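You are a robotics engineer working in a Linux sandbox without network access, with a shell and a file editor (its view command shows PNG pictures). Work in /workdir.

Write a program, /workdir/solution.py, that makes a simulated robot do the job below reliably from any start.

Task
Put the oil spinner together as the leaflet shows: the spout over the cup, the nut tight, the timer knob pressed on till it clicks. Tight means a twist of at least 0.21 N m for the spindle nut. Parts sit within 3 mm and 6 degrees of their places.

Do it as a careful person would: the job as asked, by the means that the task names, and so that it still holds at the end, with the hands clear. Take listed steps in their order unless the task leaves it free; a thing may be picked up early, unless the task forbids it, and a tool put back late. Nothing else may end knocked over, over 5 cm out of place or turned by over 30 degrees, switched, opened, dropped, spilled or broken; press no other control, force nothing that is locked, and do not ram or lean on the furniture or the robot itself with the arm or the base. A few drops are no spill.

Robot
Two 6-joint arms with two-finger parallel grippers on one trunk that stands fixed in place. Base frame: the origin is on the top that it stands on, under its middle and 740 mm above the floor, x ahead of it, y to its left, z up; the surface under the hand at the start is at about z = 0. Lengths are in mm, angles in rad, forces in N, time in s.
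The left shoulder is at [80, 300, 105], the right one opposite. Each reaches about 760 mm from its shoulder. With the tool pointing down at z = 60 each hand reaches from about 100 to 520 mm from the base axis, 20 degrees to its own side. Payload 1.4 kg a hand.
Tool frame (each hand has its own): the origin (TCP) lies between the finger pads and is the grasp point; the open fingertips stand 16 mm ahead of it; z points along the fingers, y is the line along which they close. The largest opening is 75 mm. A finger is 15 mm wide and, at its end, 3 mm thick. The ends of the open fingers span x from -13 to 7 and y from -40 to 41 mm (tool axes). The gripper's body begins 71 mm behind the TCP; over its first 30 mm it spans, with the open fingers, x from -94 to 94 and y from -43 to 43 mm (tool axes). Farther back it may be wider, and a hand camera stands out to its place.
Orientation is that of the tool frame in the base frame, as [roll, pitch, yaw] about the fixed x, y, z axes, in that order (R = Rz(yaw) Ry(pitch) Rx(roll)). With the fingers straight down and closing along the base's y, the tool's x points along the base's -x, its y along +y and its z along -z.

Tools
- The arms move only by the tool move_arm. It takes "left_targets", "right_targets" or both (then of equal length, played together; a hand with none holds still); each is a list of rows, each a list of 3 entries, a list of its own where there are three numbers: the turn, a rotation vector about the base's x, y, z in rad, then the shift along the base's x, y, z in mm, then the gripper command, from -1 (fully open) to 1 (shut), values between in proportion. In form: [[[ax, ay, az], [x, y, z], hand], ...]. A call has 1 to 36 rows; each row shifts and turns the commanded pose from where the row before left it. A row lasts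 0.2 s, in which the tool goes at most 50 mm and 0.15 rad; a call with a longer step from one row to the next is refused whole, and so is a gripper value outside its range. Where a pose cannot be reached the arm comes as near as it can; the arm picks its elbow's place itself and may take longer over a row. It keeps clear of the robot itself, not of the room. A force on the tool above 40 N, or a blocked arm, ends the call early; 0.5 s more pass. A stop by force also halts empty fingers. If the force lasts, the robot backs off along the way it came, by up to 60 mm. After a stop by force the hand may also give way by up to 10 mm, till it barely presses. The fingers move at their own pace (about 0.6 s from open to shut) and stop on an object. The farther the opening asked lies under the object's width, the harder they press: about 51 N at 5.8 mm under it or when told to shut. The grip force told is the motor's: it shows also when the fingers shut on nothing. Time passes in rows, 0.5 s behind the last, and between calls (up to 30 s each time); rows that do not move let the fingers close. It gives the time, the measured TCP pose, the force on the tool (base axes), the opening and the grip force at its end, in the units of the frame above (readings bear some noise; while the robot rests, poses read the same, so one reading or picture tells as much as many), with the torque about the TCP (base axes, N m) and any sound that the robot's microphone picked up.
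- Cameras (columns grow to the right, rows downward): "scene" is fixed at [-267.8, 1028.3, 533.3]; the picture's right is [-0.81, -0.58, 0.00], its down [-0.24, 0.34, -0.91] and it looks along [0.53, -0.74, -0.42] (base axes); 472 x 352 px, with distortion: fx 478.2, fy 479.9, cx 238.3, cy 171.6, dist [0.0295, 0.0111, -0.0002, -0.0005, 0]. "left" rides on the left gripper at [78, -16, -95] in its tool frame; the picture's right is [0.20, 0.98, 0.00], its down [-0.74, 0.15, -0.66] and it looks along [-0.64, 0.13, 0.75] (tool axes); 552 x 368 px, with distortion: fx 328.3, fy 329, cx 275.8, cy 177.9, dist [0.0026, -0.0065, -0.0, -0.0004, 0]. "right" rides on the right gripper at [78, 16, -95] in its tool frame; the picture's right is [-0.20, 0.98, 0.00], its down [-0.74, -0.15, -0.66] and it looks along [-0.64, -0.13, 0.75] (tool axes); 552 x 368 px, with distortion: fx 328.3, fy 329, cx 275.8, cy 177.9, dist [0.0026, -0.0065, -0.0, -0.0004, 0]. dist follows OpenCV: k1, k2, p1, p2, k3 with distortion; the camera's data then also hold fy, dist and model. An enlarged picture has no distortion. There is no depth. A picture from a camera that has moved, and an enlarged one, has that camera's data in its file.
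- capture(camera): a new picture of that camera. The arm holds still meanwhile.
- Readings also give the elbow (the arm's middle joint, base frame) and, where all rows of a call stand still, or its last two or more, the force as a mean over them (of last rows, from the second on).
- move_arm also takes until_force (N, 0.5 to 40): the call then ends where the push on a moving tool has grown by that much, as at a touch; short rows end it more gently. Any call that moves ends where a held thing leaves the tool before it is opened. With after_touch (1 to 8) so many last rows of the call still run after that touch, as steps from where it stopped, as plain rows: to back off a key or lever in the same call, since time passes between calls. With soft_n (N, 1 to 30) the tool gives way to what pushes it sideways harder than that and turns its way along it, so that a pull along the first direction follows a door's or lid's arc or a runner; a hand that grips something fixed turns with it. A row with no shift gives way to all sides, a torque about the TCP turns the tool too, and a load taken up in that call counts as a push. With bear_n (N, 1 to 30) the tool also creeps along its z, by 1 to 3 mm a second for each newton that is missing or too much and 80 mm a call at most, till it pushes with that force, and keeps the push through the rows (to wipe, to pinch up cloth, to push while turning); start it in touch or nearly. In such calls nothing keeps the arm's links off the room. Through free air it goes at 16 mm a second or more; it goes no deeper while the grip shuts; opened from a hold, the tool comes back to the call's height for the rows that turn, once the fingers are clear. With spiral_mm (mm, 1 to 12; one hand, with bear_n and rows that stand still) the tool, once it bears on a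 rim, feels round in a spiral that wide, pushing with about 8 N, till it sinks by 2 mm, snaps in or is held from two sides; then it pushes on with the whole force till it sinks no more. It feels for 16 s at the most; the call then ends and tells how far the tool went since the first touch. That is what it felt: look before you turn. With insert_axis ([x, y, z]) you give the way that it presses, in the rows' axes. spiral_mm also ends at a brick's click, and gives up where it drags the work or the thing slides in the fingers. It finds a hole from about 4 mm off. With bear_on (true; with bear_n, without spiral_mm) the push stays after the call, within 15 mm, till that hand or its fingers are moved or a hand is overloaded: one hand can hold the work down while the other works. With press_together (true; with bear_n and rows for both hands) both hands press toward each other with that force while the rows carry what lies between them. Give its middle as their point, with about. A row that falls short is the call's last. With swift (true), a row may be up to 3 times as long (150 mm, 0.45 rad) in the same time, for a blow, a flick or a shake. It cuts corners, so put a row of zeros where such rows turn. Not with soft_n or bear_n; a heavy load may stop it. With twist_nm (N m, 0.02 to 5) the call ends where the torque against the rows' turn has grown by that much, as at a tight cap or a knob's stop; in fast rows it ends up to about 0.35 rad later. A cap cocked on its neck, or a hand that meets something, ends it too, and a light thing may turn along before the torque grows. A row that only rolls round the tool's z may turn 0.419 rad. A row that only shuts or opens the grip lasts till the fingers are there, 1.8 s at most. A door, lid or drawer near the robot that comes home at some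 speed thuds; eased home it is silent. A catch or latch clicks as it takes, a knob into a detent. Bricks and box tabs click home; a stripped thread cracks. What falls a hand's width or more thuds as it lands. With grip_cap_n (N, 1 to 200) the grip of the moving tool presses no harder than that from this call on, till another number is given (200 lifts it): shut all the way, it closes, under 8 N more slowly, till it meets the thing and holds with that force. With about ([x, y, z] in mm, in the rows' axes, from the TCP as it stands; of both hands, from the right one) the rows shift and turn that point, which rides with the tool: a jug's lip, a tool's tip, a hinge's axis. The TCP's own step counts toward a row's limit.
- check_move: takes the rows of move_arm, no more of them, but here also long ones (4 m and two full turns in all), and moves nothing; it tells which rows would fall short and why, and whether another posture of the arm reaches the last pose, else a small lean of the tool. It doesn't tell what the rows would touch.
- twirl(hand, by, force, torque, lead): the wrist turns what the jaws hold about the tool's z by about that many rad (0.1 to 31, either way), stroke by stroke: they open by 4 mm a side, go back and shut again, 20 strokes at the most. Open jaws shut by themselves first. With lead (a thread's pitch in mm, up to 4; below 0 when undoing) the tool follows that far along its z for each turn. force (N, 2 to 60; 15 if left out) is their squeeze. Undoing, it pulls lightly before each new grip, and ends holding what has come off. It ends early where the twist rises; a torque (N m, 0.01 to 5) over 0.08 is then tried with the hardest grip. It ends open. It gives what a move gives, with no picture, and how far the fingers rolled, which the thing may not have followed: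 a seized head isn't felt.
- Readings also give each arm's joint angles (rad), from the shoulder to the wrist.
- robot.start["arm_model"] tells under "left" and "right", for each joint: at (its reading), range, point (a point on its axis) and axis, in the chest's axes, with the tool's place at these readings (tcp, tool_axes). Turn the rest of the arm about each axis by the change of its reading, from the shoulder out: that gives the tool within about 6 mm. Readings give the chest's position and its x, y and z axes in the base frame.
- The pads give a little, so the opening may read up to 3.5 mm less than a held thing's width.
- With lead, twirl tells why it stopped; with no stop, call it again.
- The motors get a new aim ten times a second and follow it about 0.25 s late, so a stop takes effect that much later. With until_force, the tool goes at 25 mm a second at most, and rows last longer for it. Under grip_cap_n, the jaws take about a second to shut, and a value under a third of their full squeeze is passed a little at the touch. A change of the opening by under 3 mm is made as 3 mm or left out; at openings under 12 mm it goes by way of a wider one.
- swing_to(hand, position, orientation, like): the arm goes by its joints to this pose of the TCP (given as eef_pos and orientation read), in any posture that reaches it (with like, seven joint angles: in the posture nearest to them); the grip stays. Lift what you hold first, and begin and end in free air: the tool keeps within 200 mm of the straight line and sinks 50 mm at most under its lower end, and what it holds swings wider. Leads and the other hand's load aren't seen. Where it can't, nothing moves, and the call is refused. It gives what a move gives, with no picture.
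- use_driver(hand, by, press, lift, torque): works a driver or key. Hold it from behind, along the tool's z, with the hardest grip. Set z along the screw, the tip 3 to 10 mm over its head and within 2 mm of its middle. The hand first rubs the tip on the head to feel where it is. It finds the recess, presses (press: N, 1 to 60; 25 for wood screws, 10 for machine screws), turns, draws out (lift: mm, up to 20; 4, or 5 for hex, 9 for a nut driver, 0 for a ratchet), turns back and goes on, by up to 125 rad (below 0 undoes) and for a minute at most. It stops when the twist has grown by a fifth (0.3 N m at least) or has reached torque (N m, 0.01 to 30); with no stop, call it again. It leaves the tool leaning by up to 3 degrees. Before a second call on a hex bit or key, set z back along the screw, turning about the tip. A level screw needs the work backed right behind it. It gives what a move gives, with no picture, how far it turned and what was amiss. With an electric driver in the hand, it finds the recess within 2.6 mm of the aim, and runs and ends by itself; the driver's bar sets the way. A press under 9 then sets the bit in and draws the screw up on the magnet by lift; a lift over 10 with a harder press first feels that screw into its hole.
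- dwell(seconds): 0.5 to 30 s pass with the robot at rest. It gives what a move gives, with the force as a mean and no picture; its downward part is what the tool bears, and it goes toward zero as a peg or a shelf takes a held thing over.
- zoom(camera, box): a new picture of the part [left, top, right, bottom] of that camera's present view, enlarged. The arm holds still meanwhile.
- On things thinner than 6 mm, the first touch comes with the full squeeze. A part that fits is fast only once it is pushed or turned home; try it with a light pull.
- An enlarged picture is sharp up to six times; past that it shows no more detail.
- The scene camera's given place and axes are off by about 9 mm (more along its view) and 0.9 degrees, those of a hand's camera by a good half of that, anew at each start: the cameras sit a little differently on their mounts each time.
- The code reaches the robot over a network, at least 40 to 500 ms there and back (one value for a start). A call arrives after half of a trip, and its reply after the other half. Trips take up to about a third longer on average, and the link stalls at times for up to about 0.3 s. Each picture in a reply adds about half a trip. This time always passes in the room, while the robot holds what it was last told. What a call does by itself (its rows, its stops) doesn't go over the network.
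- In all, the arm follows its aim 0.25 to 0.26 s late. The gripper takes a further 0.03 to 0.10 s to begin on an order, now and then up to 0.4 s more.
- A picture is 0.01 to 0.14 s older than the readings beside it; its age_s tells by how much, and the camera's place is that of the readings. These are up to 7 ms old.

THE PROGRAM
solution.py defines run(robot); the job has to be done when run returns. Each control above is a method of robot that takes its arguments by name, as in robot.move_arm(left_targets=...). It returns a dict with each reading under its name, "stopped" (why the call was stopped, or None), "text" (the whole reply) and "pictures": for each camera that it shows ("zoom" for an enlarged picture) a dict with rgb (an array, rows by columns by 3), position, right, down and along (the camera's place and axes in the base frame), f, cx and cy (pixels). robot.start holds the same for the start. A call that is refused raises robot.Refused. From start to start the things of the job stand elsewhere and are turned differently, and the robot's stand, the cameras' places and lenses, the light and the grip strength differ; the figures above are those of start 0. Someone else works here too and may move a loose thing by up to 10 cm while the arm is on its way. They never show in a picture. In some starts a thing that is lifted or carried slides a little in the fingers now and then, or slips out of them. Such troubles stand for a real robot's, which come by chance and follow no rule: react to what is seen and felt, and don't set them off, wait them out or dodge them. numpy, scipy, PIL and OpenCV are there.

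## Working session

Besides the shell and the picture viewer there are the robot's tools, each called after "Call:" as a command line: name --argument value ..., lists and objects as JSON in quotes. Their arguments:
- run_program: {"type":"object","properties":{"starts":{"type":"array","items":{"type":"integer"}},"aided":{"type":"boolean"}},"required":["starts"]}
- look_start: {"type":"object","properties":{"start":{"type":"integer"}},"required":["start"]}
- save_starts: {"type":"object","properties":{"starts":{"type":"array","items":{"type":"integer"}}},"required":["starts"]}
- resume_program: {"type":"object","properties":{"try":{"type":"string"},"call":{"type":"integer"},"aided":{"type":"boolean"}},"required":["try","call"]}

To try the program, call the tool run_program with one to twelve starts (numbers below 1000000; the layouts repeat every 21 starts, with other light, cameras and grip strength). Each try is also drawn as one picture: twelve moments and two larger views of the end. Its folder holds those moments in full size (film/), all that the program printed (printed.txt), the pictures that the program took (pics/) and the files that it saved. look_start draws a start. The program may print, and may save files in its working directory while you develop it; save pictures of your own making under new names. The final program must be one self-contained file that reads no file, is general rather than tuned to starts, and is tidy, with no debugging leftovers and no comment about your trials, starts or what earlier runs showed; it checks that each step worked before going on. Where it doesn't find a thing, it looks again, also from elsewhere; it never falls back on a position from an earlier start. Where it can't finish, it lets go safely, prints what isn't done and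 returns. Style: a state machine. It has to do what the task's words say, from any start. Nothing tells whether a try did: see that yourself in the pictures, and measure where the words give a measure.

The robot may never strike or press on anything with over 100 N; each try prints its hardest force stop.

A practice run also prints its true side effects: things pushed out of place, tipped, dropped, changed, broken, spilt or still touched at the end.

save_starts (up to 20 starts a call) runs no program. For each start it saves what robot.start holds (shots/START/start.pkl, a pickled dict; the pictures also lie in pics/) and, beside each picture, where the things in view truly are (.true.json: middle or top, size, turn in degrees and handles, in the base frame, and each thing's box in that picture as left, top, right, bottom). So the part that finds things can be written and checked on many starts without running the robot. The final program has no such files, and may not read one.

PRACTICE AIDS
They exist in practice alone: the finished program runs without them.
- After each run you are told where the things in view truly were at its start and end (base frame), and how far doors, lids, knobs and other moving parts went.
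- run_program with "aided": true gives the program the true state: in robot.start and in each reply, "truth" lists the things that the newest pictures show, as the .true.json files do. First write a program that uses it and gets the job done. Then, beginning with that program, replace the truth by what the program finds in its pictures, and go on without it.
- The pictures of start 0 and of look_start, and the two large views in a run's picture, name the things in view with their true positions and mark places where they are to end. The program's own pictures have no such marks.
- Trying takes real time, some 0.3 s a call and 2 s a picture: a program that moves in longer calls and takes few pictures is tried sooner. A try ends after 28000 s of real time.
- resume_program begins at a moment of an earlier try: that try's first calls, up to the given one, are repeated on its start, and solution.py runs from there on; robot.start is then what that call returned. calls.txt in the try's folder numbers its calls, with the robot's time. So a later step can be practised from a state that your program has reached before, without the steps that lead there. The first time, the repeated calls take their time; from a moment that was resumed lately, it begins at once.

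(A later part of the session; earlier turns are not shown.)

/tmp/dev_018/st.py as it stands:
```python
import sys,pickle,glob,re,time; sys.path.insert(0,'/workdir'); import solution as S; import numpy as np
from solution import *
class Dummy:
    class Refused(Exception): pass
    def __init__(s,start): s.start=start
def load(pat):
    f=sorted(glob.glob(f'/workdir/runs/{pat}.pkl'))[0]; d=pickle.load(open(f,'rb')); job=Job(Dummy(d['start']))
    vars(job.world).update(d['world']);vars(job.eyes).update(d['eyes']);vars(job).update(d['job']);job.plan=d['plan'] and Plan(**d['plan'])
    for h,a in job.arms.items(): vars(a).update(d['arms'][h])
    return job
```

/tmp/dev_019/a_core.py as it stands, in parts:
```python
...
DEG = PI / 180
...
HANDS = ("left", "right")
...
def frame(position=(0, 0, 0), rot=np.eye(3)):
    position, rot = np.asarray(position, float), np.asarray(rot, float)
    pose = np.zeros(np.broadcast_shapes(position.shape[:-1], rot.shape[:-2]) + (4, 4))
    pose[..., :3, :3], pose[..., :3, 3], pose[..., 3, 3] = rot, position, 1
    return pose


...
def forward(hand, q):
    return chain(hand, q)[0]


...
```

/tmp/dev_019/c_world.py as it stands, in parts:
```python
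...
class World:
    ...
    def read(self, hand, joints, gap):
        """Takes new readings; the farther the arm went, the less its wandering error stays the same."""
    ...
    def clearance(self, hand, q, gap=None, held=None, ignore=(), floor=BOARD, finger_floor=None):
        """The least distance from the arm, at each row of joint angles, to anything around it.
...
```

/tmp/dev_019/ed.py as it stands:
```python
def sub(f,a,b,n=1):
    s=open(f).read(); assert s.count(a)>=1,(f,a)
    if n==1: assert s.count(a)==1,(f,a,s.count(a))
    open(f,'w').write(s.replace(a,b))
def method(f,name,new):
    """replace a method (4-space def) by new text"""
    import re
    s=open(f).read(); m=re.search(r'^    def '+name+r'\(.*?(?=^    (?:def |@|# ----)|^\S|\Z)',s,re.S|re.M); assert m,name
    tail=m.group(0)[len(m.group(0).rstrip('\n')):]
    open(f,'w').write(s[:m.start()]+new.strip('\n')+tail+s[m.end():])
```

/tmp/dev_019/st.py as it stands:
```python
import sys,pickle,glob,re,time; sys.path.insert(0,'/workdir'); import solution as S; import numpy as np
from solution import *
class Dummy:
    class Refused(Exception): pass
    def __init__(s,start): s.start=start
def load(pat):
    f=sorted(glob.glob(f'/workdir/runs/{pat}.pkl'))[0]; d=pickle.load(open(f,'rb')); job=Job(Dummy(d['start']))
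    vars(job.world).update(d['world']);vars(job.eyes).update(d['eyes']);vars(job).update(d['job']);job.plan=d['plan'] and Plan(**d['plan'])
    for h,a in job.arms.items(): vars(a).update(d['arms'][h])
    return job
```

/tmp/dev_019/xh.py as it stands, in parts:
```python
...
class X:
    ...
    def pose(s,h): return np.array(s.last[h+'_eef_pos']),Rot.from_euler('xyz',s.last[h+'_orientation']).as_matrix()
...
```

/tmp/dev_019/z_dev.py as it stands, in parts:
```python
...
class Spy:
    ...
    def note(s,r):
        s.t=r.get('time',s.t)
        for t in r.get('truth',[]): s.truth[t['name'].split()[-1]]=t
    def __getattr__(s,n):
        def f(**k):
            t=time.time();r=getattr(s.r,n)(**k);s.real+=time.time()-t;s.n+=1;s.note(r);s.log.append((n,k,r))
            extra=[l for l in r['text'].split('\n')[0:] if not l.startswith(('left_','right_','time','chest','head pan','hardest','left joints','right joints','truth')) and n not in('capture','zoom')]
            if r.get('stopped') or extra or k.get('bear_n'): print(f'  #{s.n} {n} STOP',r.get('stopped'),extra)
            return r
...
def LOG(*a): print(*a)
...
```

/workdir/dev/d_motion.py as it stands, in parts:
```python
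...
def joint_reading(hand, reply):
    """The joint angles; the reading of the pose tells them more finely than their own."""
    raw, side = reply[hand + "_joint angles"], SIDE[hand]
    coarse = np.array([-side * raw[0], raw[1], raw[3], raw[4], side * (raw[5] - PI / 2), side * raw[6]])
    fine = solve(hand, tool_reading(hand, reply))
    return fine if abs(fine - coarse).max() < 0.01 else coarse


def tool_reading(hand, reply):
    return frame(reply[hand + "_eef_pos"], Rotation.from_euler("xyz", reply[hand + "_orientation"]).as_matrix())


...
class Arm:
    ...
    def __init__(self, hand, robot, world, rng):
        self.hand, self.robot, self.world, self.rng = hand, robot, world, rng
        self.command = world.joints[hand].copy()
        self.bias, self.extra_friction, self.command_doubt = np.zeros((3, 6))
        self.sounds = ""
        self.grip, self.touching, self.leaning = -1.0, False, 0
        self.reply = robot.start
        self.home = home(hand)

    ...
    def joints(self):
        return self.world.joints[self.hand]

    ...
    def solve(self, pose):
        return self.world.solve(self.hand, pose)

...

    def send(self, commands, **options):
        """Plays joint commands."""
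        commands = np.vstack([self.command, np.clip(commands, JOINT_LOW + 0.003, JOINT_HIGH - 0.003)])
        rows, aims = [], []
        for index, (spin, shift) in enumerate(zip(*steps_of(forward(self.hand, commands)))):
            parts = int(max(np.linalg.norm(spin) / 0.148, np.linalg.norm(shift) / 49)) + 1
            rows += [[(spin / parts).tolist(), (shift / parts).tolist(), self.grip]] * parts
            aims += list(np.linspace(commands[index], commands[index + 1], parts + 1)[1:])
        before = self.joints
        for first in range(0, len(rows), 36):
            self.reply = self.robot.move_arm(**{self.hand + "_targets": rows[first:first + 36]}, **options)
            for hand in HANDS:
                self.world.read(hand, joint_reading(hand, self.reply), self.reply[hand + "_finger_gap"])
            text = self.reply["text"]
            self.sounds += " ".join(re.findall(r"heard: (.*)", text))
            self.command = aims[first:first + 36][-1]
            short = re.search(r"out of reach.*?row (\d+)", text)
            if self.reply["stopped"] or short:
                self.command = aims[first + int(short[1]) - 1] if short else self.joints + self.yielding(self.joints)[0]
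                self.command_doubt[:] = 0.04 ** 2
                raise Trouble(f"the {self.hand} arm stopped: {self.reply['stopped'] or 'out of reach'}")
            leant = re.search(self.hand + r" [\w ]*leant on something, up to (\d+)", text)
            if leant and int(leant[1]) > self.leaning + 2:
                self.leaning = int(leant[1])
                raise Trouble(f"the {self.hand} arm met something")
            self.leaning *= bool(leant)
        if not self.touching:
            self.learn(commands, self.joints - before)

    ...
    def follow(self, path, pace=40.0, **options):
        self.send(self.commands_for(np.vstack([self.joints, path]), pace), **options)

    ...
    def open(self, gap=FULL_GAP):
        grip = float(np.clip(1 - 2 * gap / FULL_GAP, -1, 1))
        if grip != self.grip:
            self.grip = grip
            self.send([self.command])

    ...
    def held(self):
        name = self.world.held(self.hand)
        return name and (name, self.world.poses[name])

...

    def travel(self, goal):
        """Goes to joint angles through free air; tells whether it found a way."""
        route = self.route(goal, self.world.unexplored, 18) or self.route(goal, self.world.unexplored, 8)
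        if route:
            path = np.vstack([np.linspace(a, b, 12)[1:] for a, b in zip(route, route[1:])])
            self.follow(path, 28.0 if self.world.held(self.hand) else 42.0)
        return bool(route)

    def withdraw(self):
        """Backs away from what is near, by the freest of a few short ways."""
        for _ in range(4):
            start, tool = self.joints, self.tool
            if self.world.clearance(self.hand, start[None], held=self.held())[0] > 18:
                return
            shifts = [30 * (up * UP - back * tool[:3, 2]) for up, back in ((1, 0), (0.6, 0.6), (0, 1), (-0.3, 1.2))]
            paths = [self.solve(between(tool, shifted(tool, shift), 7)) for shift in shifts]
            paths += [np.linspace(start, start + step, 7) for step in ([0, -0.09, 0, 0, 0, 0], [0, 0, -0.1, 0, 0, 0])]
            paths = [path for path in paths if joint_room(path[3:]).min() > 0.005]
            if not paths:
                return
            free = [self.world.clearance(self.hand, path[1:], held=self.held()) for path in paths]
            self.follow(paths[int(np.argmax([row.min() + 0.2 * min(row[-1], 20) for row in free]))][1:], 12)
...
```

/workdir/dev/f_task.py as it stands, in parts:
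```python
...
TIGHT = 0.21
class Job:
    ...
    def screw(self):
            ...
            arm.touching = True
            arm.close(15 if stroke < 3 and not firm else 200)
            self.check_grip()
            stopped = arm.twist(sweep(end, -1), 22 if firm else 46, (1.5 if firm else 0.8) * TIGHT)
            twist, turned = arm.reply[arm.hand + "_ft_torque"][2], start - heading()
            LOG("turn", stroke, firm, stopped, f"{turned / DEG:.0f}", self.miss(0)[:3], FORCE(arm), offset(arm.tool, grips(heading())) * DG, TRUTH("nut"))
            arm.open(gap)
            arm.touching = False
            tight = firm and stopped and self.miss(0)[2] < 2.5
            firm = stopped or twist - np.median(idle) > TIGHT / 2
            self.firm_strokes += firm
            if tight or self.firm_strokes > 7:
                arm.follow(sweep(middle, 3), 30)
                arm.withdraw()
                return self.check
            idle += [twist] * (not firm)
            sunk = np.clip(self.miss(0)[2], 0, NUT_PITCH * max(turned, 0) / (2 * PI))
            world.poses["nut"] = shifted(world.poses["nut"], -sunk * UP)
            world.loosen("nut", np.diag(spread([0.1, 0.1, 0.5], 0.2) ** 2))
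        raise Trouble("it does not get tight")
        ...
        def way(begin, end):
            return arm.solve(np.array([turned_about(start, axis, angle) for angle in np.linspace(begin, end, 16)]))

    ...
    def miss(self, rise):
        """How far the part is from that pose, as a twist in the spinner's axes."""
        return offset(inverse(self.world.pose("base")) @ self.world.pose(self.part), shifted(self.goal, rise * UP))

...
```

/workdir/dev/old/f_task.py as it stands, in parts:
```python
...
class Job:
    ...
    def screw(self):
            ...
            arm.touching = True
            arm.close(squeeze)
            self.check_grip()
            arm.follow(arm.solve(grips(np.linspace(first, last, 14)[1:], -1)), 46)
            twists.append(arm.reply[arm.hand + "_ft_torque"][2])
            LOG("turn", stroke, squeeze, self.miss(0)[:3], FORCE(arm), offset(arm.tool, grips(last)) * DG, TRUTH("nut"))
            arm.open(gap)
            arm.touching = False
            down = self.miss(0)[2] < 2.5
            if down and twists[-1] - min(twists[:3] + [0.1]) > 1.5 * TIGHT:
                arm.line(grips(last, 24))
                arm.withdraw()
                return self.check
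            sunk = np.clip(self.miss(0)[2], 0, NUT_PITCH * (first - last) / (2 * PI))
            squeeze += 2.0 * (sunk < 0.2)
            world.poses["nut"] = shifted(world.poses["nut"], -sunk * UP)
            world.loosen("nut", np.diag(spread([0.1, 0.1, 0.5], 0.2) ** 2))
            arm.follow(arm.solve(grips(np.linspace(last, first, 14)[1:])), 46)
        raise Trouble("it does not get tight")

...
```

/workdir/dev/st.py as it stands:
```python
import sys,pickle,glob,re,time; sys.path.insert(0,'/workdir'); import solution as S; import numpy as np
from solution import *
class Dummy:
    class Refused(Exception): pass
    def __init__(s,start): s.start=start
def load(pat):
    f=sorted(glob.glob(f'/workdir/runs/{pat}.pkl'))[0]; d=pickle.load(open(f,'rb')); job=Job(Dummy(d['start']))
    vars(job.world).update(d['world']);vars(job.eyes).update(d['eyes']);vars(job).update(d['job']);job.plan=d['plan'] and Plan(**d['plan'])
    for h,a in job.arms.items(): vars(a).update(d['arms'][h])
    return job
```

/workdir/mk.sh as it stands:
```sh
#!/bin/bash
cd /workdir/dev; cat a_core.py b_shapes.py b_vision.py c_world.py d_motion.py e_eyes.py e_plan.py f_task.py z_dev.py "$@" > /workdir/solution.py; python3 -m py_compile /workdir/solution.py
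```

```bash
cd /workdir/dev; cat > t34.py <<'E'
from st import *
run,hand,a,b=sys.argv[1],sys.argv[2],int(sys.argv[3]),int(sys.argv[4])
log=pickle.load(open(f'/workdir/runs/{run}/log.pkl','rb'))['log']
cmd=tool_reading(hand,log[0][2])
for i,(n,k,r) in enumerate(log):
    if n=='move_arm' and hand+'_targets' in k:
        for sp,sh,g in k[hand+'_targets']:
            cmd=frame(cmd[:3,3]+sh,Rotation.from_rotvec(sp).as_matrix()@cmd[:3,:3])
        q=joint_reading(hand,r)
        if a<=i<=b:
            print(i,len(k[hand+'_targets']),'q',(q/DEG).round(1),'lag',((solve(hand,cmd)-q)/DEG).round(1),np.array(r[hand+'_contact_force']),[l for l in r['text'].split('\n') if not l.startswith(('left_','right_','time','chest','head pan','left joints','right joints','truth','stops so'))])
        if r['stopped']: cmd=tool_reading(hand,r)
E
python3 t34.py 019_start10 left 76 92; python3 t34.py 019_start10 left 165 215
```

```text
76 2 q [  9.8  33.2  69.2  53.2 -49.9 -65.6] lag [-0.1  0.1 -0.6  0.  -0.5  0.8] [-3.6 -1.   0.2] []
77 8 q [  9.7  34.6  57.6  62.7 -50.  -65.7] lag [-0.1  0.2 -1.   1.  -2.1  1.5] [-3.4 -0.9 -5.2] []
79 22 q [-57.9  14.7  49.1  51.5  13.5   7.8] lag [-0.5 -0.2 -1.7 -3.2  0.6  2.2] [-1.   2.6 -7.9] []
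84 5 q [-57.9  13.1  54.1  49.5  13.2   5.8] lag [-0.2 -3.2  0.6 -8.2 -1.2  1.6] [ 0.4  0.3 -3.1] ['stopped in row 5 (left hand): the arm was blocked; the commanded pose is now the measured one']
85 5 q [-57.5  19.5  43.9  57.   12.8   5.6] lag [ 0.4  0.4 -2.5  0.  -1.3  1.3] [-1.7  2.2 -7.2] []
90 5 q [-57.7  16.6  47.   52.7  12.9   6.8] lag [ 0.4 -3.   0.8 -3.6 -1.6  1.3] [ 1.4 -2.7 -0.3] []
91 2 q [-57.6  16.5  48.7  52.6  12.8   6.5] lag [ 0.3 -1.4 -1.1 -2.  -0.7  0.1] [ 0.1  0.6 -4.4] []
92 2 q [-57.6  16.5  47.8  52.6  13.    6.9] lag [ 0.4 -1.5 -1.8 -1.9 -1.   1.2] [-0.8  0.8 -5.3] []
165 1 q [-45.5 -32.  111.2  35.7 -23.8  -4.1] lag [ 0.2  0.2  0.4  1.5 -0.1 -1.6] [-0.5 -0.6  0.5] []
166 20 q [-71.6   5.8  96.8  82.5  30.5 -80.1] lag [-1.2 -0.4  3.5 -1.9  3.1 -0.3] [ 0.6  2.6 -1.4] []
168 1 q [-71.6   5.9  96.4  82.7  30.6 -80.2] lag [-1.3 -0.6  3.9 -2.2  3.  -0.2] [-0.3  2.6 -1. ] []
169 33 q [ -6.2  13.8 115.1  57.9 -29.9  69.2] lag [ 1.6  2.6  1.4 -1.2 -2.6 -2.7] [-0.4 -0.4  0.7] []
171 6 q [ -9.8  13.8 119.6  50.6 -30.2  73.2] lag [ 1.4  3.4  1.2 -1.2 -3.  -3.3] [0.3 0.6 1.4] []
173 5 q [-11.3  14.8 121.6  47.2 -31.2  74.5] lag [ 1.3  3.3  1.2 -1.4 -2.6 -3. ] [0.4 0.8 1.5] []
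175 2 q [-11.5  14.8 121.7  47.1 -31.3  74.6] lag [ 1.5  3.3  1.1 -1.3 -2.5 -3.1] [-0.8  1.   1.1] []
176 8 q [-11.4  10.9 116.6  56.4 -31.2  74.5] lag [ 1.6  0.5  0.4 -0.1 -2.2 -3.7] [-0.5 -0.5 -1.5] []
178 16 q [-35.7  52.7  42.5  71.1 -34.8 103.3] lag [ 0.8  0.2  3.9 -2.7 -1.5 -1.6] [-3.4  2.2 -0.7] []
180 4 q [-35.   53.5  40.   69.8 -36.4 100.3] lag [ 1.1  0.3  4.6 -3.4 -3.6 -2.4] [-5.   2.5 -0.2] []
185 7 q [-37.   61.1  25.5  69.4 -32.1  99.9] lag [ 0.4 -1.6 10.3  7.3 -1.  -1.9] [-5.   5.   0.9] []
186 2 q [-36.9  62.5  28.7  70.5 -32.2  99.5] lag [ 0.8 -2.9  7.5 11.7 -2.1 -2.7] [-8.6  4.6 -4. ] []
187 2 q [-36.9  58.6  28.2  73.1 -32.5  99.6] lag [ 0.9 -3.7  9.7 10.1 -3.1 -2.3] [ 1.6 -1.4 -1.8] []
188 2 q [-36.9  55.3  39.7  77.1 -32.6 102.1] lag [ 0.9 -4.3  8.1  2.4 -2.1 -1.7] [ 2.6 -1.2 -0.3] []
189 2 q [-36.9  58.4  33.1  74.8 -32.7 101.2] lag [ 0.8 -1.5  8.2  7.  -0.9 -2.7] [-5.6  2.7 -1.8] []
190 2 q [-36.8  56.2  37.3  76.6 -32.2 101.9] lag [ 0.8 -4.   8.7  3.7 -1.4 -1.6] [ 3.4 -2.9  0.5] []
191 2 q [-36.8  58.4  34.7  74.8 -33.2 100.9] lag [ 0.8 -1.6  7.5  6.9 -2.6 -2.7] [-5.9  2.9 -2.7] []
192 2 q [-36.8  56.3  38.   76.7 -32.4 101.7] lag [ 0.9 -4.   8.1  3.8 -1.5 -1.7] [ 2.1 -2.2 -0.9] []
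193 2 q [-36.8  57.9  34.9  74.6 -32.8 101.2] lag [ 0.8 -1.4  7.5  7.1 -2.9 -2.9] [-6.   3.2 -3.6] []
196 4 q [-36.4  57.9  32.4  74.5 -31.  104. ] lag [ 1.2 -3.6  9.3  7.5 -1.3 -1.2] [-4.1  1.4 -2.9] []
198 4 q [-36.5  58.6  32.6  75.2 -30.6 103.6] lag [ 1.  -2.4  8.4  7.6 -1.4 -2.6] [-3.7  1.  -2. ] []
203 6 q [-37.3  53.4  42.2  77.8 -31.9 104.9] lag [ 0.7 -3.8  7.4  0.1 -3.4 -1.5] [ 4.2 -2.  -0.3] []
204 2 q [-37.2  53.5  42.5  77.6 -31.8 104.9] lag [ 0.8 -2.4  6.5 -1.8 -2.5 -2.1] [ 2.6 -1.9  0.9] []
205 2 q [-37.2  57.3  33.5  74.2 -32.4 101. ] lag [ 0.8 -1.   7.8  5.9 -1.6 -2.4] [-6.5  2.5 -2.1] []
206 2 q [-37.1  55.4  38.   77.2 -32.3 102.6] lag [ 0.9 -3.9  8.7  0.7 -1.4 -1.1] [ 2.7 -1.9 -0.2] []
207 2 q [-37.   57.8  35.6  75.6 -32.5 102.1] lag [ 0.7 -1.2  6.3  4.3 -2.  -2.8] [-5.6  3.6 -2.3] []
208 2 q [-36.9  55.9  38.3  76.6 -32.5 102.2] lag [ 0.8 -3.3  6.5  2.2 -3.  -2.1] [ 3.1 -2.3  0.2] []
209 2 q [-36.9  55.3  38.3  76.  -32.5 102.2] lag [ 0.9 -1.5  6.5  1.  -3.4 -2. ] [-3.8  1.9 -2.3] []
210 2 q [-36.9  57.9  35.2  75.  -32.6 101.5] lag [ 0.8 -1.7  7.2  3.6 -3.3 -2.4] [-4.6  2.7 -1.6] []
211 2 q [-36.8  56.1  37.5  76.9 -33.  102.2] lag [ 0.8 -3.7  7.7  0.9 -3.2 -1.6] [ 2.4 -1.9  1.1] []
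214 6 q [-37.3  50.2  47.6  74.1 -31.2 107.2] lag [ 0.5 -3.2  6.2 -4.7 -1.8 -1.4] [ 2.4 -1.5  0.7] []
215 2 q [-37.3  50.3  48.2  71.2 -31.6 107. ] lag [ 0.8 -1.6  4.6 -3.7 -3.5 -2.6] [ 1.7 -0.9  0.5] []
```

```bash
cd /workdir/dev; grep -l swing_to *.py old/* 2>/dev/null; grep -l "swing_to\|check_move" ../runs/*/calls.txt
```

```text
xh.py
old/xh.py
../runs/004_start18/calls.txt
../runs/015_start8/calls.txt
```

```bash
cd /workdir/dev; grep -n "swing_to" -B2 -A4 xh.py | cut -c1-200; grep -h "swing_to\|check_move" ../runs/004_start18/calls.txt ../runs/015_start8/calls.txt | awk '{print $2,$3}' | sort | uniq -c | sort -rn | head -5; grep -h "swing_to" ../runs/004_start18/calls.txt | head -3; python3 - <<'E'
import pickle,glob
for r in ('004_start18',):
    for f in glob.glob(f'/workdir/runs/{r}/*.pkl'):
        d=pickle.load(open(f,'rb'));log=d['log'] if isinstance(d,dict) else d
        for e in log:
            if e[0] in('swing_to',): print(e[0],e[1],e[2]['text'][:700] if isinstance(e[2],dict) else e[2])
E
```

```text
16-    def swing(s,h,p,R):
17-        q=ik(h,np.array(p,float),R)
18:        return s.call('swing_to',hand=h,position=[float(x) for x in p],orientation=Rot.from_matrix(R).as_euler('xyz').tolist(),like=[float(x) for x in fromq(h,q)])
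19-    def err(s,h,p,R):
20-        p0,R0=s.pose(h);return np.round(p0-p,1),np.round(np.degrees(Rot.from_matrix(R0@R.T).as_rotvec()),1)
21-    def save(s): pickle.dump(s.log,open('log.pkl','wb'))
      2 27.7 s
      2 25.2 s
      1 67.0 s
      1 66.9 s
      1 66.7 s
2 2.4 s swing_to
30 25.2 s swing_to
34 27.7 s swing_to
```

```bash
cd /workdir; ls runs/004_start18; cat runs/004_start18/printed.txt | cut -c1-220 | head -60; grep -n "swing" dev/*.py | grep -v "^dev/\(a_core\|d_motion\|xh\)" | cut -c1-200 | head; sed -n 1,16p dev/xh.py | cut -c1-200
```

```text
calls.txt
film
film.png
pics
printed.txt
solution.py
/workdir/runs/004_start18 True
time: 2.4
left_eef_pos: [388.3, 219.9, 122.9]
left_orientation: [-3.133, -0.012, 3.136]
left_contact_force: [-0.3, 0.1, -1.2]
left_ft_torque: [-0.02, 0.01, -0.02]
left_finger_gap: 75.0
left_gripper_force: 0.1
left_joint angles: [0.208, 0.436, 0.0, 1.302, 1.414, 1.56, 0.202]
left_elbow: [188.9, 273.0, 344.0]
right_eef_pos: [373.6, -257.7, 338.0]
right_orientation: [3.135, 0.895, -3.114]
right_contact_force: [-3.0, -1.5, 0.4]
right_ft_torque: [0.02, -0.04, 0.07]
right_finger_gap: 75.0
right_gripper_force: 0.1
right_joint angles: [0.178, -0.22, 0.0, 1.342, 1.129, 1.681, 0.094]
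right_elbow: [23.0, -306.8, 362.9]
chest position: [0.1, 0.0, 105.0]
chest axes: [[1.0, 0.0, 0.0001], [0.0, 1.0, 0.0], [-0.0001, 0.0, 1.0]]
head pan, tilt: [-0.009, 0.941]
(array([-6.4,  2.3,  8. ]), array([ 0.3, -1.3,  1.9]))
zero 3.2 (array([-1.4,  1.1,  1.9]), array([-0.1, -0.2,  0.9])) [-0.4, 0.2, 0.4]
zero 4.0 (array([-1.4,  1.1,  1.8]), array([-0.1, -0.2,  0.9])) [-0.8, -0.3, 1.0]
zero 4.8 (array([-1.4,  1.1,  1.8]), array([-0.1, -0.2,  0.9])) [-0.6, 0.2, 0.8]
[1, 0, 0] 1 5.6 (array([-0.8,  1.1,  1. ]), array([-0.1, -0.1,  0.8])) [-1.0, 0.4, -0.1]
[1, 0, 0] 1 6.4 (array([ 0.6,  0.7, -0.6]), array([-0.1,  0.3,  0.7])) [-1.8, -0.6, -1.4]
[1, 0, 0] 1 7.2 (array([ 1.5,  1. , -1.9]), array([-0.2,  0.5,  0.8])) [-1.0, 0.0, -1.0]
[1, 0, 0] 1 8.0 (array([ 3. ,  0.8, -3.4]), array([-0.3,  0.8,  0.7])) [-0.2, -0.3, -2.0]
[1, 0, 0] -1 8.8 (array([ 3.1,  1. , -3.5]), array([-0.3,  0.8,  0.7])) [-0.9, -0.8, -1.8]
[1, 0, 0] -1 9.6 (array([ 3. ,  1.3, -3.4]), array([-0.3,  0.8,  0.8])) [-0.2, -0.3, -0.6]
[1, 0, 0] -1 10.4 (array([ 2.9,  1. , -3.3]), array([-0.3,  0.8,  0.7])) [0.3, 0.1, 0.6]
[1, 0, 0] -1 11.2 (array([ 2.8,  1.9, -3.5]), array([-0.3,  0.8,  0.8])) [0.9, -0.2, 0.0]
[0, 1, 0] 1 12.1 (array([ 2.7,  2.3, -3.4]), array([-0.3,  0.7,  0.6])) [0.6, -0.3, 0.5]
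[0, 1, 0] 1 12.9 (array([ 2.5,  4.1, -3.1]), array([-0.2,  0.7,  0.6])) [1.4, 0.1, 0.5]
[0, 1, 0] 1 13.7 (array([ 2. ,  5.9, -3.4]), array([-0.2,  0.7,  0.6])) [1.3, -1.0, 0.4]
[0, 1, 0] 1 14.5 (array([ 1.9,  8.2, -2.9]), array([-0.1,  0.6,  0.7])) [0.4, -0.9, -1.2]
[0, 1, 0] -1 15.3 (array([ 1.7,  7.2, -3.1]), array([-0.2,  0.6,  0.5])) [0.1, 0.3, 0.6]
[0, 1, 0] -1 16.1 (array([ 2. ,  6.1, -2.9]), array([-0.2,  0.6,  0.4])) [0.5, 1.1, 1.5]
[0, 1, 0] -1 16.9 (array([ 2.4,  3.6, -2.7]), array([-0.2,  0.6, -0.2])) [1.3, 1.0, -0.3]
[0, 1, 0] -1 17.7 (array([ 2.4,  1.1, -2.7]), array([-0.1,  0.5, -0.5])) [1.4, 0.7, 1.5]
[0, 0, 1] 1 18.5 (array([ 2.3,  1.2, -2.6]), array([-0.1,  0.6, -0.4])) [0.1, 1.0, -1.6]
[0, 0, 1] 1 19.3 (array([ 2.2,  1.2, -0.4]), array([-0.1,  0.3, -0.4])) [0.3, 0.7, -1.8]
[0, 0, 1] 1 20.1 (array([1.2, 0.1, 3.3]), array([-0. , -0. , -0.6])) [-0.6, 0.3, -2.4]
[0, 0, 1] 1 20.9 (array([ 0.3, -0.1,  6.6]), array([ 0.1, -0.3, -0.4])) [-0.6, -0.3, -3.3]
[0, 0, 1] -1 21.7 (array([-0.1, -0.2,  6.6]), array([ 0.1, -0.3, -0.4])) [-0.4, -0.1, -1.1]
[0, 0, 1] -1 22.5 (array([ 0. , -0.2,  6.6]), array([ 0.1, -0.3, -0.4])) [0.4, 0.4, 1.0]
[0, 0, 1] -1 23.3 (array([-0.2, -0.1,  4.1]), array([-0. ,  0.1, -0.5])) [0.1, 0.2, 0.8]
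[0, 0, 1] -1 24.2 (array([-0.6, -0.4, -1.3]), array([-0.2,  0.9, -0.6])) [2.5, 0.4, 1.8]
0 50 (array([ 0.9,  3.1, -3.9]), array([-0.1,  0.4,  1. ]))
90 90 (array([ 3.1,  2.2, -1.3]), array([-0.1,  1.8, -0.5]))
90 90 (array([ 3.8,  2.3, -1.4]), array([-0.1,  0.4, -0.5]))
Traceback (most recent call last):
  File "solution.py", line 82, in run
dev/e1.py:6:    r=x.swing('right',p,R);print(r['text']);print(x.err('right',p,R))
dev/e1.py:19:        x.swing('right',P,R);x.rel('right',[0,0,0],g);print(psi,al,x.err('right',P,R))
dev/e3.py:19:        P=np.array([380,300*SIDE[h],330.]);R=att(0,D(60));x.swing(h,P,R);x.cmd[h]=(P,R)
import pickle
class X:
    def __init__(s,robot):
        s.r=robot;s.last=robot.start;s.log=[('start',{},robot.start)]
    def call(s,n,**k):
        r=getattr(s.r,n)(**k);s.log.append((n,k,r))
        if 'left_eef_pos' in r: s.last=r
        return r
    def pose(s,h): return np.array(s.last[h+'_eef_pos']),Rot.from_euler('xyz',s.last[h+'_orientation']).as_matrix()
    def line(s,h,p,R,g=-1,step=40,**k):
        p0,R0=s.pose(h);rv=Rot.from_matrix(R@R0.T).as_rotvec();d=np.array(p)-p0
        n=int(max(1,np.ceil(np.linalg.norm(d)/step),np.ceil(np.linalg.norm(rv)/0.14)))
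        return s.call('move_arm',**{h+'_targets':[[(rv/n).tolist(),(d/n).tolist(),g]]*n},**k)
    def rel(s,h,d,g=-1,n=1,rv=(0,0,0),**k):
        return s.call('move_arm',**{h+'_targets':[[[x/n for x in rv],[x/n for x in d],g]]*n},**k)
    def swing(s,h,p,R):
```

```bash
cd /workdir/dev; cat > /tmp/e2.py <<'E'
import sys; sys.path.insert(0,'/workdir/dev')
from ed import *
method('d_motion.py','travel','''
    def travel(self, goal):
        """Goes to joint angles through free air; tells whether it found a way."""
        route = self.route(goal, self.world.unexplored, 18) or self.route(goal, self.world.unexplored, 8)
        if not route:
            return False
        for corner in route[1:]:
            self.follow(np.linspace(self.joints, corner, 12)[1:], 28.0 if self.world.held(self.hand) else 42.0)
        if self.adrift and not self.held() and self.world.clearance(self.hand, self.joints[None])[0] > 35:
            self.anchor()
        return True

    def anchor(self):
        """Sets the robot's aim outright; since a stop it has been known only roughly."""
        pose, self.adrift = forward(self.hand, self.joints), False
        self.command, self.bias, self.command_doubt = self.joints.copy(), np.zeros(6), np.zeros(6)
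        self.note(self.robot.swing_to(hand=self.hand, position=pose[:3, 3].tolist(),
                                      orientation=Rotation.from_matrix(pose[:3, :3]).as_euler("xyz").tolist(),
                                      like=list(self.reply[self.hand + "_joint angles"])))
        LOG("anchor", (self.joints - self.command) / DEG)
''')
sub('d_motion.py','''            self.reply = self.robot.move_arm(**{self.hand + "_targets": rows[first:first + 36]}, **options)
            for hand in HANDS:
                self.world.read(hand, joint_reading(hand, self.reply), self.reply[hand + "_finger_gap"])
            text = self.reply["text"]
            self.sounds += " ".join(re.findall(r"heard: (.*)", text))
''','''            self.note(self.robot.move_arm(**{self.hand + "_targets": rows[first:first + 36]}, **options))
            text = self.reply["text"]
''')
sub('d_motion.py','''    def send(self, commands''','''    def note(self, reply):
        self.reply = reply
        self.sounds += " ".join(re.findall(r"heard: (.*)", reply["text"]))
        for hand in HANDS:
            self.world.read(hand, joint_reading(hand, reply), reply[hand + "_finger_gap"])

    def send(self, commands''')
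sub('d_motion.py','''                self.command_doubt[:] = 0.04 ** 2
''','''                self.command_doubt[:], self.adrift = 0.04 ** 2, True
''')
sub('d_motion.py','''        self.sounds = ""
''','''        self.sounds, self.adrift = "", False
''')
sub('f_task.py','''            tight = firm and stopped and self.miss(0)[2] < 2.5
            firm = stopped or twist - np.median(idle) > TIGHT / 2
            self.firm_strokes += firm
''','''            down = self.miss(0)[2] < 2.5
            tight = firm and stopped and down
            firm = stopped or twist - np.median(idle) > TIGHT / 2
            self.firm_strokes += firm and down
''')
sub('z_dev.py',"'head pan','hardest',","'head pan','hardest','stops so far',")
E
python3 /tmp/e2.py; sed -n '/def send/,/def learn/p' d_motion.py; for s in 8 5 1; do echo "== 018 $s"; grep -E "^turn|^stroke" ../runs/018_start$s/log.txt | cut -c1-190 | tail -22; done
```

```text
    def send(self, commands, **options):
        """Plays joint commands."""
        commands = np.vstack([self.command, np.clip(commands, JOINT_LOW + 0.003, JOINT_HIGH - 0.003)])
        rows, aims = [], []
        for index, (spin, shift) in enumerate(zip(*steps_of(forward(self.hand, commands)))):
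            parts = int(max(np.linalg.norm(spin) / 0.148, np.linalg.norm(shift) / 49)) + 1
            rows += [[(spin / parts).tolist(), (shift / parts).tolist(), self.grip]] * parts
            aims += list(np.linspace(commands[index], commands[index + 1], parts + 1)[1:])
        before = self.joints
        for first in range(0, len(rows), 36):
            self.note(self.robot.move_arm(**{self.hand + "_targets": rows[first:first + 36]}, **options))
            text = self.reply["text"]
            self.command = aims[first:first + 36][-1]
            short = re.search(r"out of reach.*?row (\d+)", text)
            if self.reply["stopped"] or short:
                self.command = aims[first + int(short[1]) - 1] if short else self.joints + self.yielding(self.joints)[0]
                self.command_doubt[:], self.adrift = 0.04 ** 2, True
                raise Trouble(f"the {self.hand} arm stopped: {self.reply['stopped'] or 'out of reach'}")
            leant = re.search(self.hand + r" [\w ]*leant on something, up to (\d+)", text)
            if leant and int(leant[1]) > self.leaning + 2:
                self.leaning = int(leant[1])
                raise Trouble(f"the {self.hand} arm met something")
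            self.leaning *= bool(leant)
        if not self.touching:
            self.learn(commands, self.joints - before)

    def learn(self, commands, moved):
== 018 8
turn 15 15.0 [ 0.3 -0.4  0. ] F[-1.2  0.2  0.7] T[ 9. 10.  4.] [ 1.2  1.   0.4  0.7 -0.   1.1] ([370.0, 174.0, 219.0], 53.0, 0)
turn 16 17.0 [ 0.3 -0.4 -0.8] F[-2.1  0.7 -0.9] T[ 9. 15.  7.] [ 1.   1.  -1.9  1.   0.5  1. ] ([370.0, 174.0, 219.0], -66.0, 0)
turn 17 19.0 [ 0.3 -0.4 -0.8] F[-1.9 -1.9 -1.6] T[ 1.  9. 16.] [ 1.9 -3.3 -2.   0.1  0.2  0.3] ([370.0, 174.0, 219.0], -165.0, 0)
stroke left 45.0 35.999999999999986 -84.0
stroke left 45.0 35.999999999999986 -84.0
turn 0 13.0 [ 0.1  0.  -1.5] F[-1.1 -3.2 -2.6] T[ 4. 10. 18.] [ 2.4 -7.3  0.6 -1.7  0.4  0.1] ([370.0, 174.0, 219.0], -179.0, 0)
turn 1 15.0 [ 0.1  0.  -1.5] F[-0.4 -2.1 -0.5] T[ 2.  4. 13.] [ 2.1 -3.9 -1.  -0.7  0.5  0.2] ([370.0, 174.0, 219.0], 178.0, 0)
turn 2 17.0 [ 0.1  0.  -1.5] F[-0.7 -1.9 -1.7] T[ 3.  4. 20.] [ 2.2 -3.5  0.3 -0.7  0.4  0.6] ([370.0, 174.0, 219.0], 174.0, 0)
turn 3 19.0 [ 0.1  0.  -1.5] F[-1.9 -2.2 -2.9] T[ 6. -5. 24.] [ 1.7 -3.6 -0.3 -0.5  0.4  0.4] ([370.0, 174.0, 219.0], 170.0, 0)
turn 4 21.0 [ 0.1 -0.  -1.5] F[-1.6 -1.5 -2.5] T[ 2. 11. 11.] [ 2.1 -4.5  0.  -0.8  0.6  0.5] ([370.0, 174.0, 219.0], 161.0, 0)
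turn 5 23.0 [ 0.1 -0.  -1.5] F[-0.1 -1.1 -0.8] T[-1. 10. 18.] [ 1.6 -2.4  0.9 -0.1  0.3  0.8] ([370.0, 174.0, 219.0], 157.0, 0)
turn 6 25.0 [ 0.1 -0.  -1.5] F[-0.4 -1.8 -1.4] T[ 6.  7. 30.] [ 1.9 -2.4  0.  -0.6  0.6  0.9] ([370.0, 174.0, 218.0], 152.0, 0)
turn 7 27.0 [ 0.1 -0.  -1.5] F[-0.8 -1.9 -1.5] T[12.  4. 28.] [ 2.  -3.  -0.7 -0.1  0.9  1.1] ([370.0, 174.0, 218.0], 146.0, 0)
turn 8 29.0 [ 0.2 -0.  -1.6] F[-0.6 -0.8 -1.3] T[ 3. 18. 18.] [ 2.  -4.3  0.5 -0.9  1.   0.9] ([370.0, 174.0, 218.0], 140.0, 0)
turn 9 31.0 [ 0.2 -0.  -1.6] F[-1.3 -1.2 -1.4] T[ 0. 11. 10.] [ 1.9 -4.9  0.3 -0.9  0.4  0.3] ([370.0, 174.0, 218.0], 134.0, 0)
turn 10 33.0 [ 0.2 -0.  -1.6] F[-1.4 -0.6 -1.6] T[ 6.  4. 22.] [ 1.5 -0.8  0.1  0.1  0.7  1.1] ([370.0, 174.0, 218.0], 129.0, 0)
turn 11 35.0 [ 0.2 -0.  -1.6] F[-1.  -2.5 -1.8] T[ 6. 12. 28.] [ 1.7 -2.4  0.7 -0.6  0.6  1.1] ([370.0, 174.0, 218.0], 123.0, 0)
turn 12 37.0 [ 0.3 -0.1 -1.7] F[-2.3 -1.7 -0.9] T[13.  3. 34.] [ 1.8 -2.3  0.9 -0.2  0.7  1.3] ([370.0, 174.0, 218.0], 118.0, 0)
turn 13 39.0 [ 0.3 -0.1 -1.7] F[-0.6 -2.4 -0.5] T[ 8. 21. 36.] [ 1.7 -1.8  1.  -0.5  0.8  1.6] ([370.0, 174.0, 218.0], 113.0, 0)
turn 14 41.0 [ 0.3 -0.1 -1.7] F[-1.4 -0.6 -1.3] T[-4. -4. 16.] [ 1.6 -1.2  0.1 -0.2  0.5  0.6] ([370.0, 174.0, 218.0], 105.0, 0)
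turn 15 43.0 [ 0.3 -0.1 -1.7] F[-1.2 -1.6 -1.5] T[ 7. 11. 26.] [ 1.7 -0.5 -0.5  0.4  0.8  1. ] ([370.0, 174.0, 218.0], 98.0, 0)
turn 16 45.0 [ 0.4 -0.1 -1.9] F[-2.1 -0.7 -0.7] T[ 6.  1. 37.] [ 1.4 -0.4  0.1  0.2  0.8  1.6] ([370.0, 174.0, 218.0], 96.0, 0)
== 018 5
turn 13 13.0 [ 0.4 -0.   1.4] F[-2.   0.5  0.6] T[ 8. 13.  6.] [ 1.   2.2 -1.1  0.8  0.5  1. ] ([362.0, 67.0, 220.0], -105.0, 0)
turn 14 13.0 [ 0.4 -0.   0.9] F[-2.1  0.2 -0.5] T[7. 9. 8.] [ 0.9  1.7 -1.3  0.6  0.   1.1] ([362.0, 67.0, 220.0], 147.0, 0)
turn 15 13.0 [ 0.4 -0.   0.5] F[-1.9  0.2  0. ] T[ 7. 14.  6.] [ 0.7  1.8 -0.5  0.4  0.5  1.1] ([362.0, 67.0, 219.0], 34.0, 0)
turn 16 13.0 [ 0.4 -0.3  0.6] F[-1.5  0.3 -0.4] T[12. 16. 10.] [ 0.7  3.1 -1.6  0.8  0.8  1.3] ([362.0, 67.0, 219.0], -82.0, 0)
turn 17 13.0 [ 0.4 -0.3  0.2] F[-1.8 -0.1 -0.5] T[11. 18. 10.] [ 1.   2.4 -0.3  0.2  0.3  1.4] ([362.0, 67.0, 219.0], 165.0, 0)
turn 18 15.0 [ 0.4 -0.3  0. ] F[-1.4 -1.7  0.2] T[ 3. 11. -1.] [ 0.1 -3.9 -0.4 -1.  -0.1  0.1] ([362.0, 67.0, 219.0], 150.0, 0)
turn 19 17.0 [ 0.4 -0.3  0. ] F[-1.7 -1.4  0.3] T[ 5. 11.  5.] [ 0.6 -2.8 -0.7 -0.8  0.2  0.4] ([362.0, 67.0, 219.0], 146.0, 0)
stroke left 55.0 23.999999999999996 -102.0
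stroke left 55.0 23.999999999999996 -102.0
turn 0 13.0 [ 0.1 -0.6 -1.6] F[-2.4 -2.5  0.6] T[ 4. -2. 14.] [ 0.1 -4.7 -1.8 -1.   0.5 -0. ] ([362.0, 67.0, 219.0], 136.0, 0)
turn 1 15.0 [ 0.1 -0.6 -1.6] F[-1.6 -3.4  0.2] T[ 6. 10. 17.] [-0.2 -5.4 -1.3 -0.9  0.8  0.1] ([362.0, 67.0, 219.0], 131.0, 0)
turn 2 17.0 [ 0.1 -0.6 -1.6] F[-2.3 -0.5  0.1] T[10. 10. 19.] [ 1.  -0.3 -0.8 -0.2  0.4  0.7] ([362.0, 67.0, 219.0], 125.0, 0)
turn 3 19.0 [ 0.1 -0.6 -1.6] F[-1.2 -1.2 -1. ] T[ 1. 13.  5.] [ 0.  -4.   0.3 -0.6  0.4  0.4] ([362.0, 67.0, 219.0], 120.0, 0)
turn 4 21.0 [ 0.2 -0.8 -1. ] F[-1.9 -1.6 -0.9] T[ 4. 14.  9.] [ 0.2 -5.  -1.8 -0.7  1.2  0.3] ([362.0, 67.0, 219.0], 115.0, 0)
stroke left 55.0 23.999999999999996 -102.0
turn 0 13.0 [ 0.2 -0.6 -1.7] F[-1.3 -1.5 -0.5] T[ 6. 15.  8.] [-0.4 -5.6 -1.3 -1.   0.7 -0.1] ([362.0, 67.0, 218.0], 109.0, 0)
stroke left 55.0 23.999999999999996 -102.0
turn 0 13.0 [ 0.2 -0.5 -1.8] F[-4.3 -1.8 -0.9] T[-4. -6. 25.] [-0.1 -7.5 -2.  -1.   1.1  0.1] ([362.0, 67.0, 218.0], 103.0, 0)
turn 1 15.0 [ 0.2 -0.5 -1.8] F[-2.  -2.7  0.1] T[ 7.  9. 24.] [-0.  -6.3 -1.3 -0.7  0.9  0. ] ([362.0, 67.0, 218.0], 99.0, 0)
turn 2 17.0 [ 0.2 -0.5 -1.8] F[-2.2 -1.5  0.6] T[ 3.  7. 19.] [-0.1 -5.9 -0.8 -0.6  1.   0. ] ([362.0, 67.0, 218.0], 95.0, 0)
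turn 3 19.0 [ 0.2 -0.5 -1.8] F[-2.1 -2.2  0.4] T[ 8. 13. 19.] [ 0.  -4.6 -0.9 -0.4  0.8  0.1] ([362.0, 67.0, 218.0], 92.0, 0)
turn 4 21.0 [ 0.2 -0.5 -1.4] F[-1.6 -1.1 -0.1] T[ 4.  6. 12.] [ 0.1 -3.6 -0.7 -0.5  0.8  0.2] ([362.0, 67.0, 218.0], 89.0, 0)
== 018 1
turn 6 13.0 [0.2 0.2 3.2] F[ 0.7 -1.7 -1.2] T[ 4. 16.  9.] [ 1.3  0.9 -0.8 -0.1  1.1  0.5] ([342.0, 186.0, 223.0], -148.0, 0)
turn 7 13.0 [0.2 0.2 2.8] F[-0.1 -0.9 -1.4] T[ 2. 17.  5.] [ 1.4  0.3 -0.4 -0.   1.2  0.8] ([342.0, 186.0, 223.0], 101.0, 0)
turn 8 13.0 [0.2 0.3 2.7] F[-0.4  0.8 -1. ] T[2. 7. 7.] [ 1.4  0.2 -1.   0.1  0.9  0.4] ([342.0, 186.0, 223.0], -9.0, 0)
turn 9 13.0 [0.2 0.3 2.3] F[-0.8 -1.4 -0.2] T[ 3. 13.  7.] [ 1.4  0.9 -0.1  0.   1.2  0.6] ([342.0, 186.0, 222.0], -121.0, 0)
turn 10 13.0 [0.2 0.3 1.9] F[-0.2  0.9 -0.2] T[ 1. 14.  8.] [1.2 0.7 0.3 0.1 1.2 0.9] ([342.0, 186.0, 222.0], 127.0, 0)
turn 11 13.0 [0.2 0.3 1.5] F[-1.   1.  -0.2] T[ 1. 12.  2.] [ 1.3 -0.1  1.1  0.1  1.2  0.9] ([342.0, 186.0, 221.0], 17.0, 0)
turn 12 13.0 [0.1 0.2 1. ] F[-0.6 -0.7 -0.8] T[ 2. 12.  5.] [ 1.3 -0.3 -0.2 -0.2  1.2  0.7] ([342.0, 186.0, 221.0], -92.0, 0)
turn 13 13.0 [0.1 0.2 0.6] F[-1.2  0.7 -0.3] T[ 2. 19.  5.] [ 1.2 -0.1 -0.6  0.2  1.4  0.8] ([342.0, 186.0, 221.0], 160.0, 0)
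turn 14 13.0 [0.1 0.2 0.1] F[-1.6 -0.1 -0.1] T[ 1. 11.  4.] [ 1.7 -0.4 -0.8 -0.   1.1  0.8] ([342.0, 186.0, 220.0], 55.0, 0)
turn 15 15.0 [ 0.1  0.2 -0. ] F[-0.9 -0.7 -0.8] T[7. 9. 9.] [ 1.4  0.  -0.1  0.2  1.5  0.8] ([342.0, 186.0, 220.0], -56.0, 0)
turn 16 17.0 [0.1 0.3 0.6] F[-1.6 -0.1 -0.5] T[ 2. 11.  8.] [ 1.5 -0.5 -1.2  0.3  1.2  0.6] ([342.0, 186.0, 219.0], -162.0, 0)
turn 17 17.0 [0.1 0.3 0.2] F[-0.7  0.1 -1.1] T[ 9. 15.  3.] [ 1.3 -0.1 -0.9  0.1  1.4  0.7] ([342.0, 186.0, 219.0], 90.0, 0)
turn 18 19.0 [0.1 0.3 0. ] F[-0.3 -1.   0.4] T[ 7. 13.  8.] [ 2.1 -2.  -1.5 -0.2  1.6  0.2] ([342.0, 186.0, 219.0], -4.0, 0)
turn 19 21.0 [0.1 0.3 0. ] F[-0.7 -2.4  0.7] T[ 8.  8. 15.] [ 2.7 -5.2 -1.5 -0.9  1.7  0.3] ([342.0, 186.0, 219.0], -76.0, 0)
turn 20 23.0 [ 0.3  0.3 -1.6] F[-2.8 -1.8 -0.4] T[ 6. -5. 36.] [ 2.3 -4.1  0.5 -0.9  1.3  0.9] ([342.0, 186.0, 219.0], -88.0, 0)
turn 21 25.0 [ 0.3  0.3 -1.6] F[-0.2 -2.4 -1. ] T[10. 10. 27.] [ 2.5 -3.7 -3.9 -0.5  1.6  0.5] ([342.0, 186.0, 219.0], -94.0, 0)
turn 22 27.0 [ 0.3  0.3 -1.6] F[-0.7 -1.4 -0.5] T[ 8. 14. 25.] [ 2.  -1.7 -2.7  0.2  1.7  1.4] ([342.0, 186.0, 218.0], -106.0, 0)
turn 23 29.0 [ 0.3  0.3 -1.6] F[-1.1 -1.3 -0.8] T[ 3. 12. 22.] [ 2.4 -3.8 -0.4 -0.6  0.8  0.8] ([342.0, 186.0, 218.0], -113.0, 0)
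turn 24 31.0 [ 0.2  0.2 -1.8] F[-4.6  7.8  2.3] T[ 4.  1. -7.] [-3.9 15.7 -2.4  4.2  1.   2.6] ([342.0, 186.0, 218.0], -124.0, 0)
turn 25 33.0 [ 0.2  0.2 -1.8] F[ 0.5 -3.2  0.1] T[ 1. 16. 18.] [ 2.8 -5.7 -3.3 -0.5  0.9  0.3] ([342.0, 186.0, 218.0], -131.0, 0)
turn 26 35.0 [ 0.2  0.2 -1.8] F[-1.6 -2.9 -0.4] T[ 5.  6. 24.] [ 2.6 -5.  -2.6 -0.6  0.8  0.6] ([342.0, 186.0, 218.0], -133.0, 0)
turn 27 37.0 [ 0.2  0.2 -1.8] F[-0.8 -1.1 -0.2] T[ 3.  7. 24.] [ 2.  -3.1 -0.7 -0.1  0.7  1.1] ([342.0, 186.0, 218.0], -133.0, 0)
```

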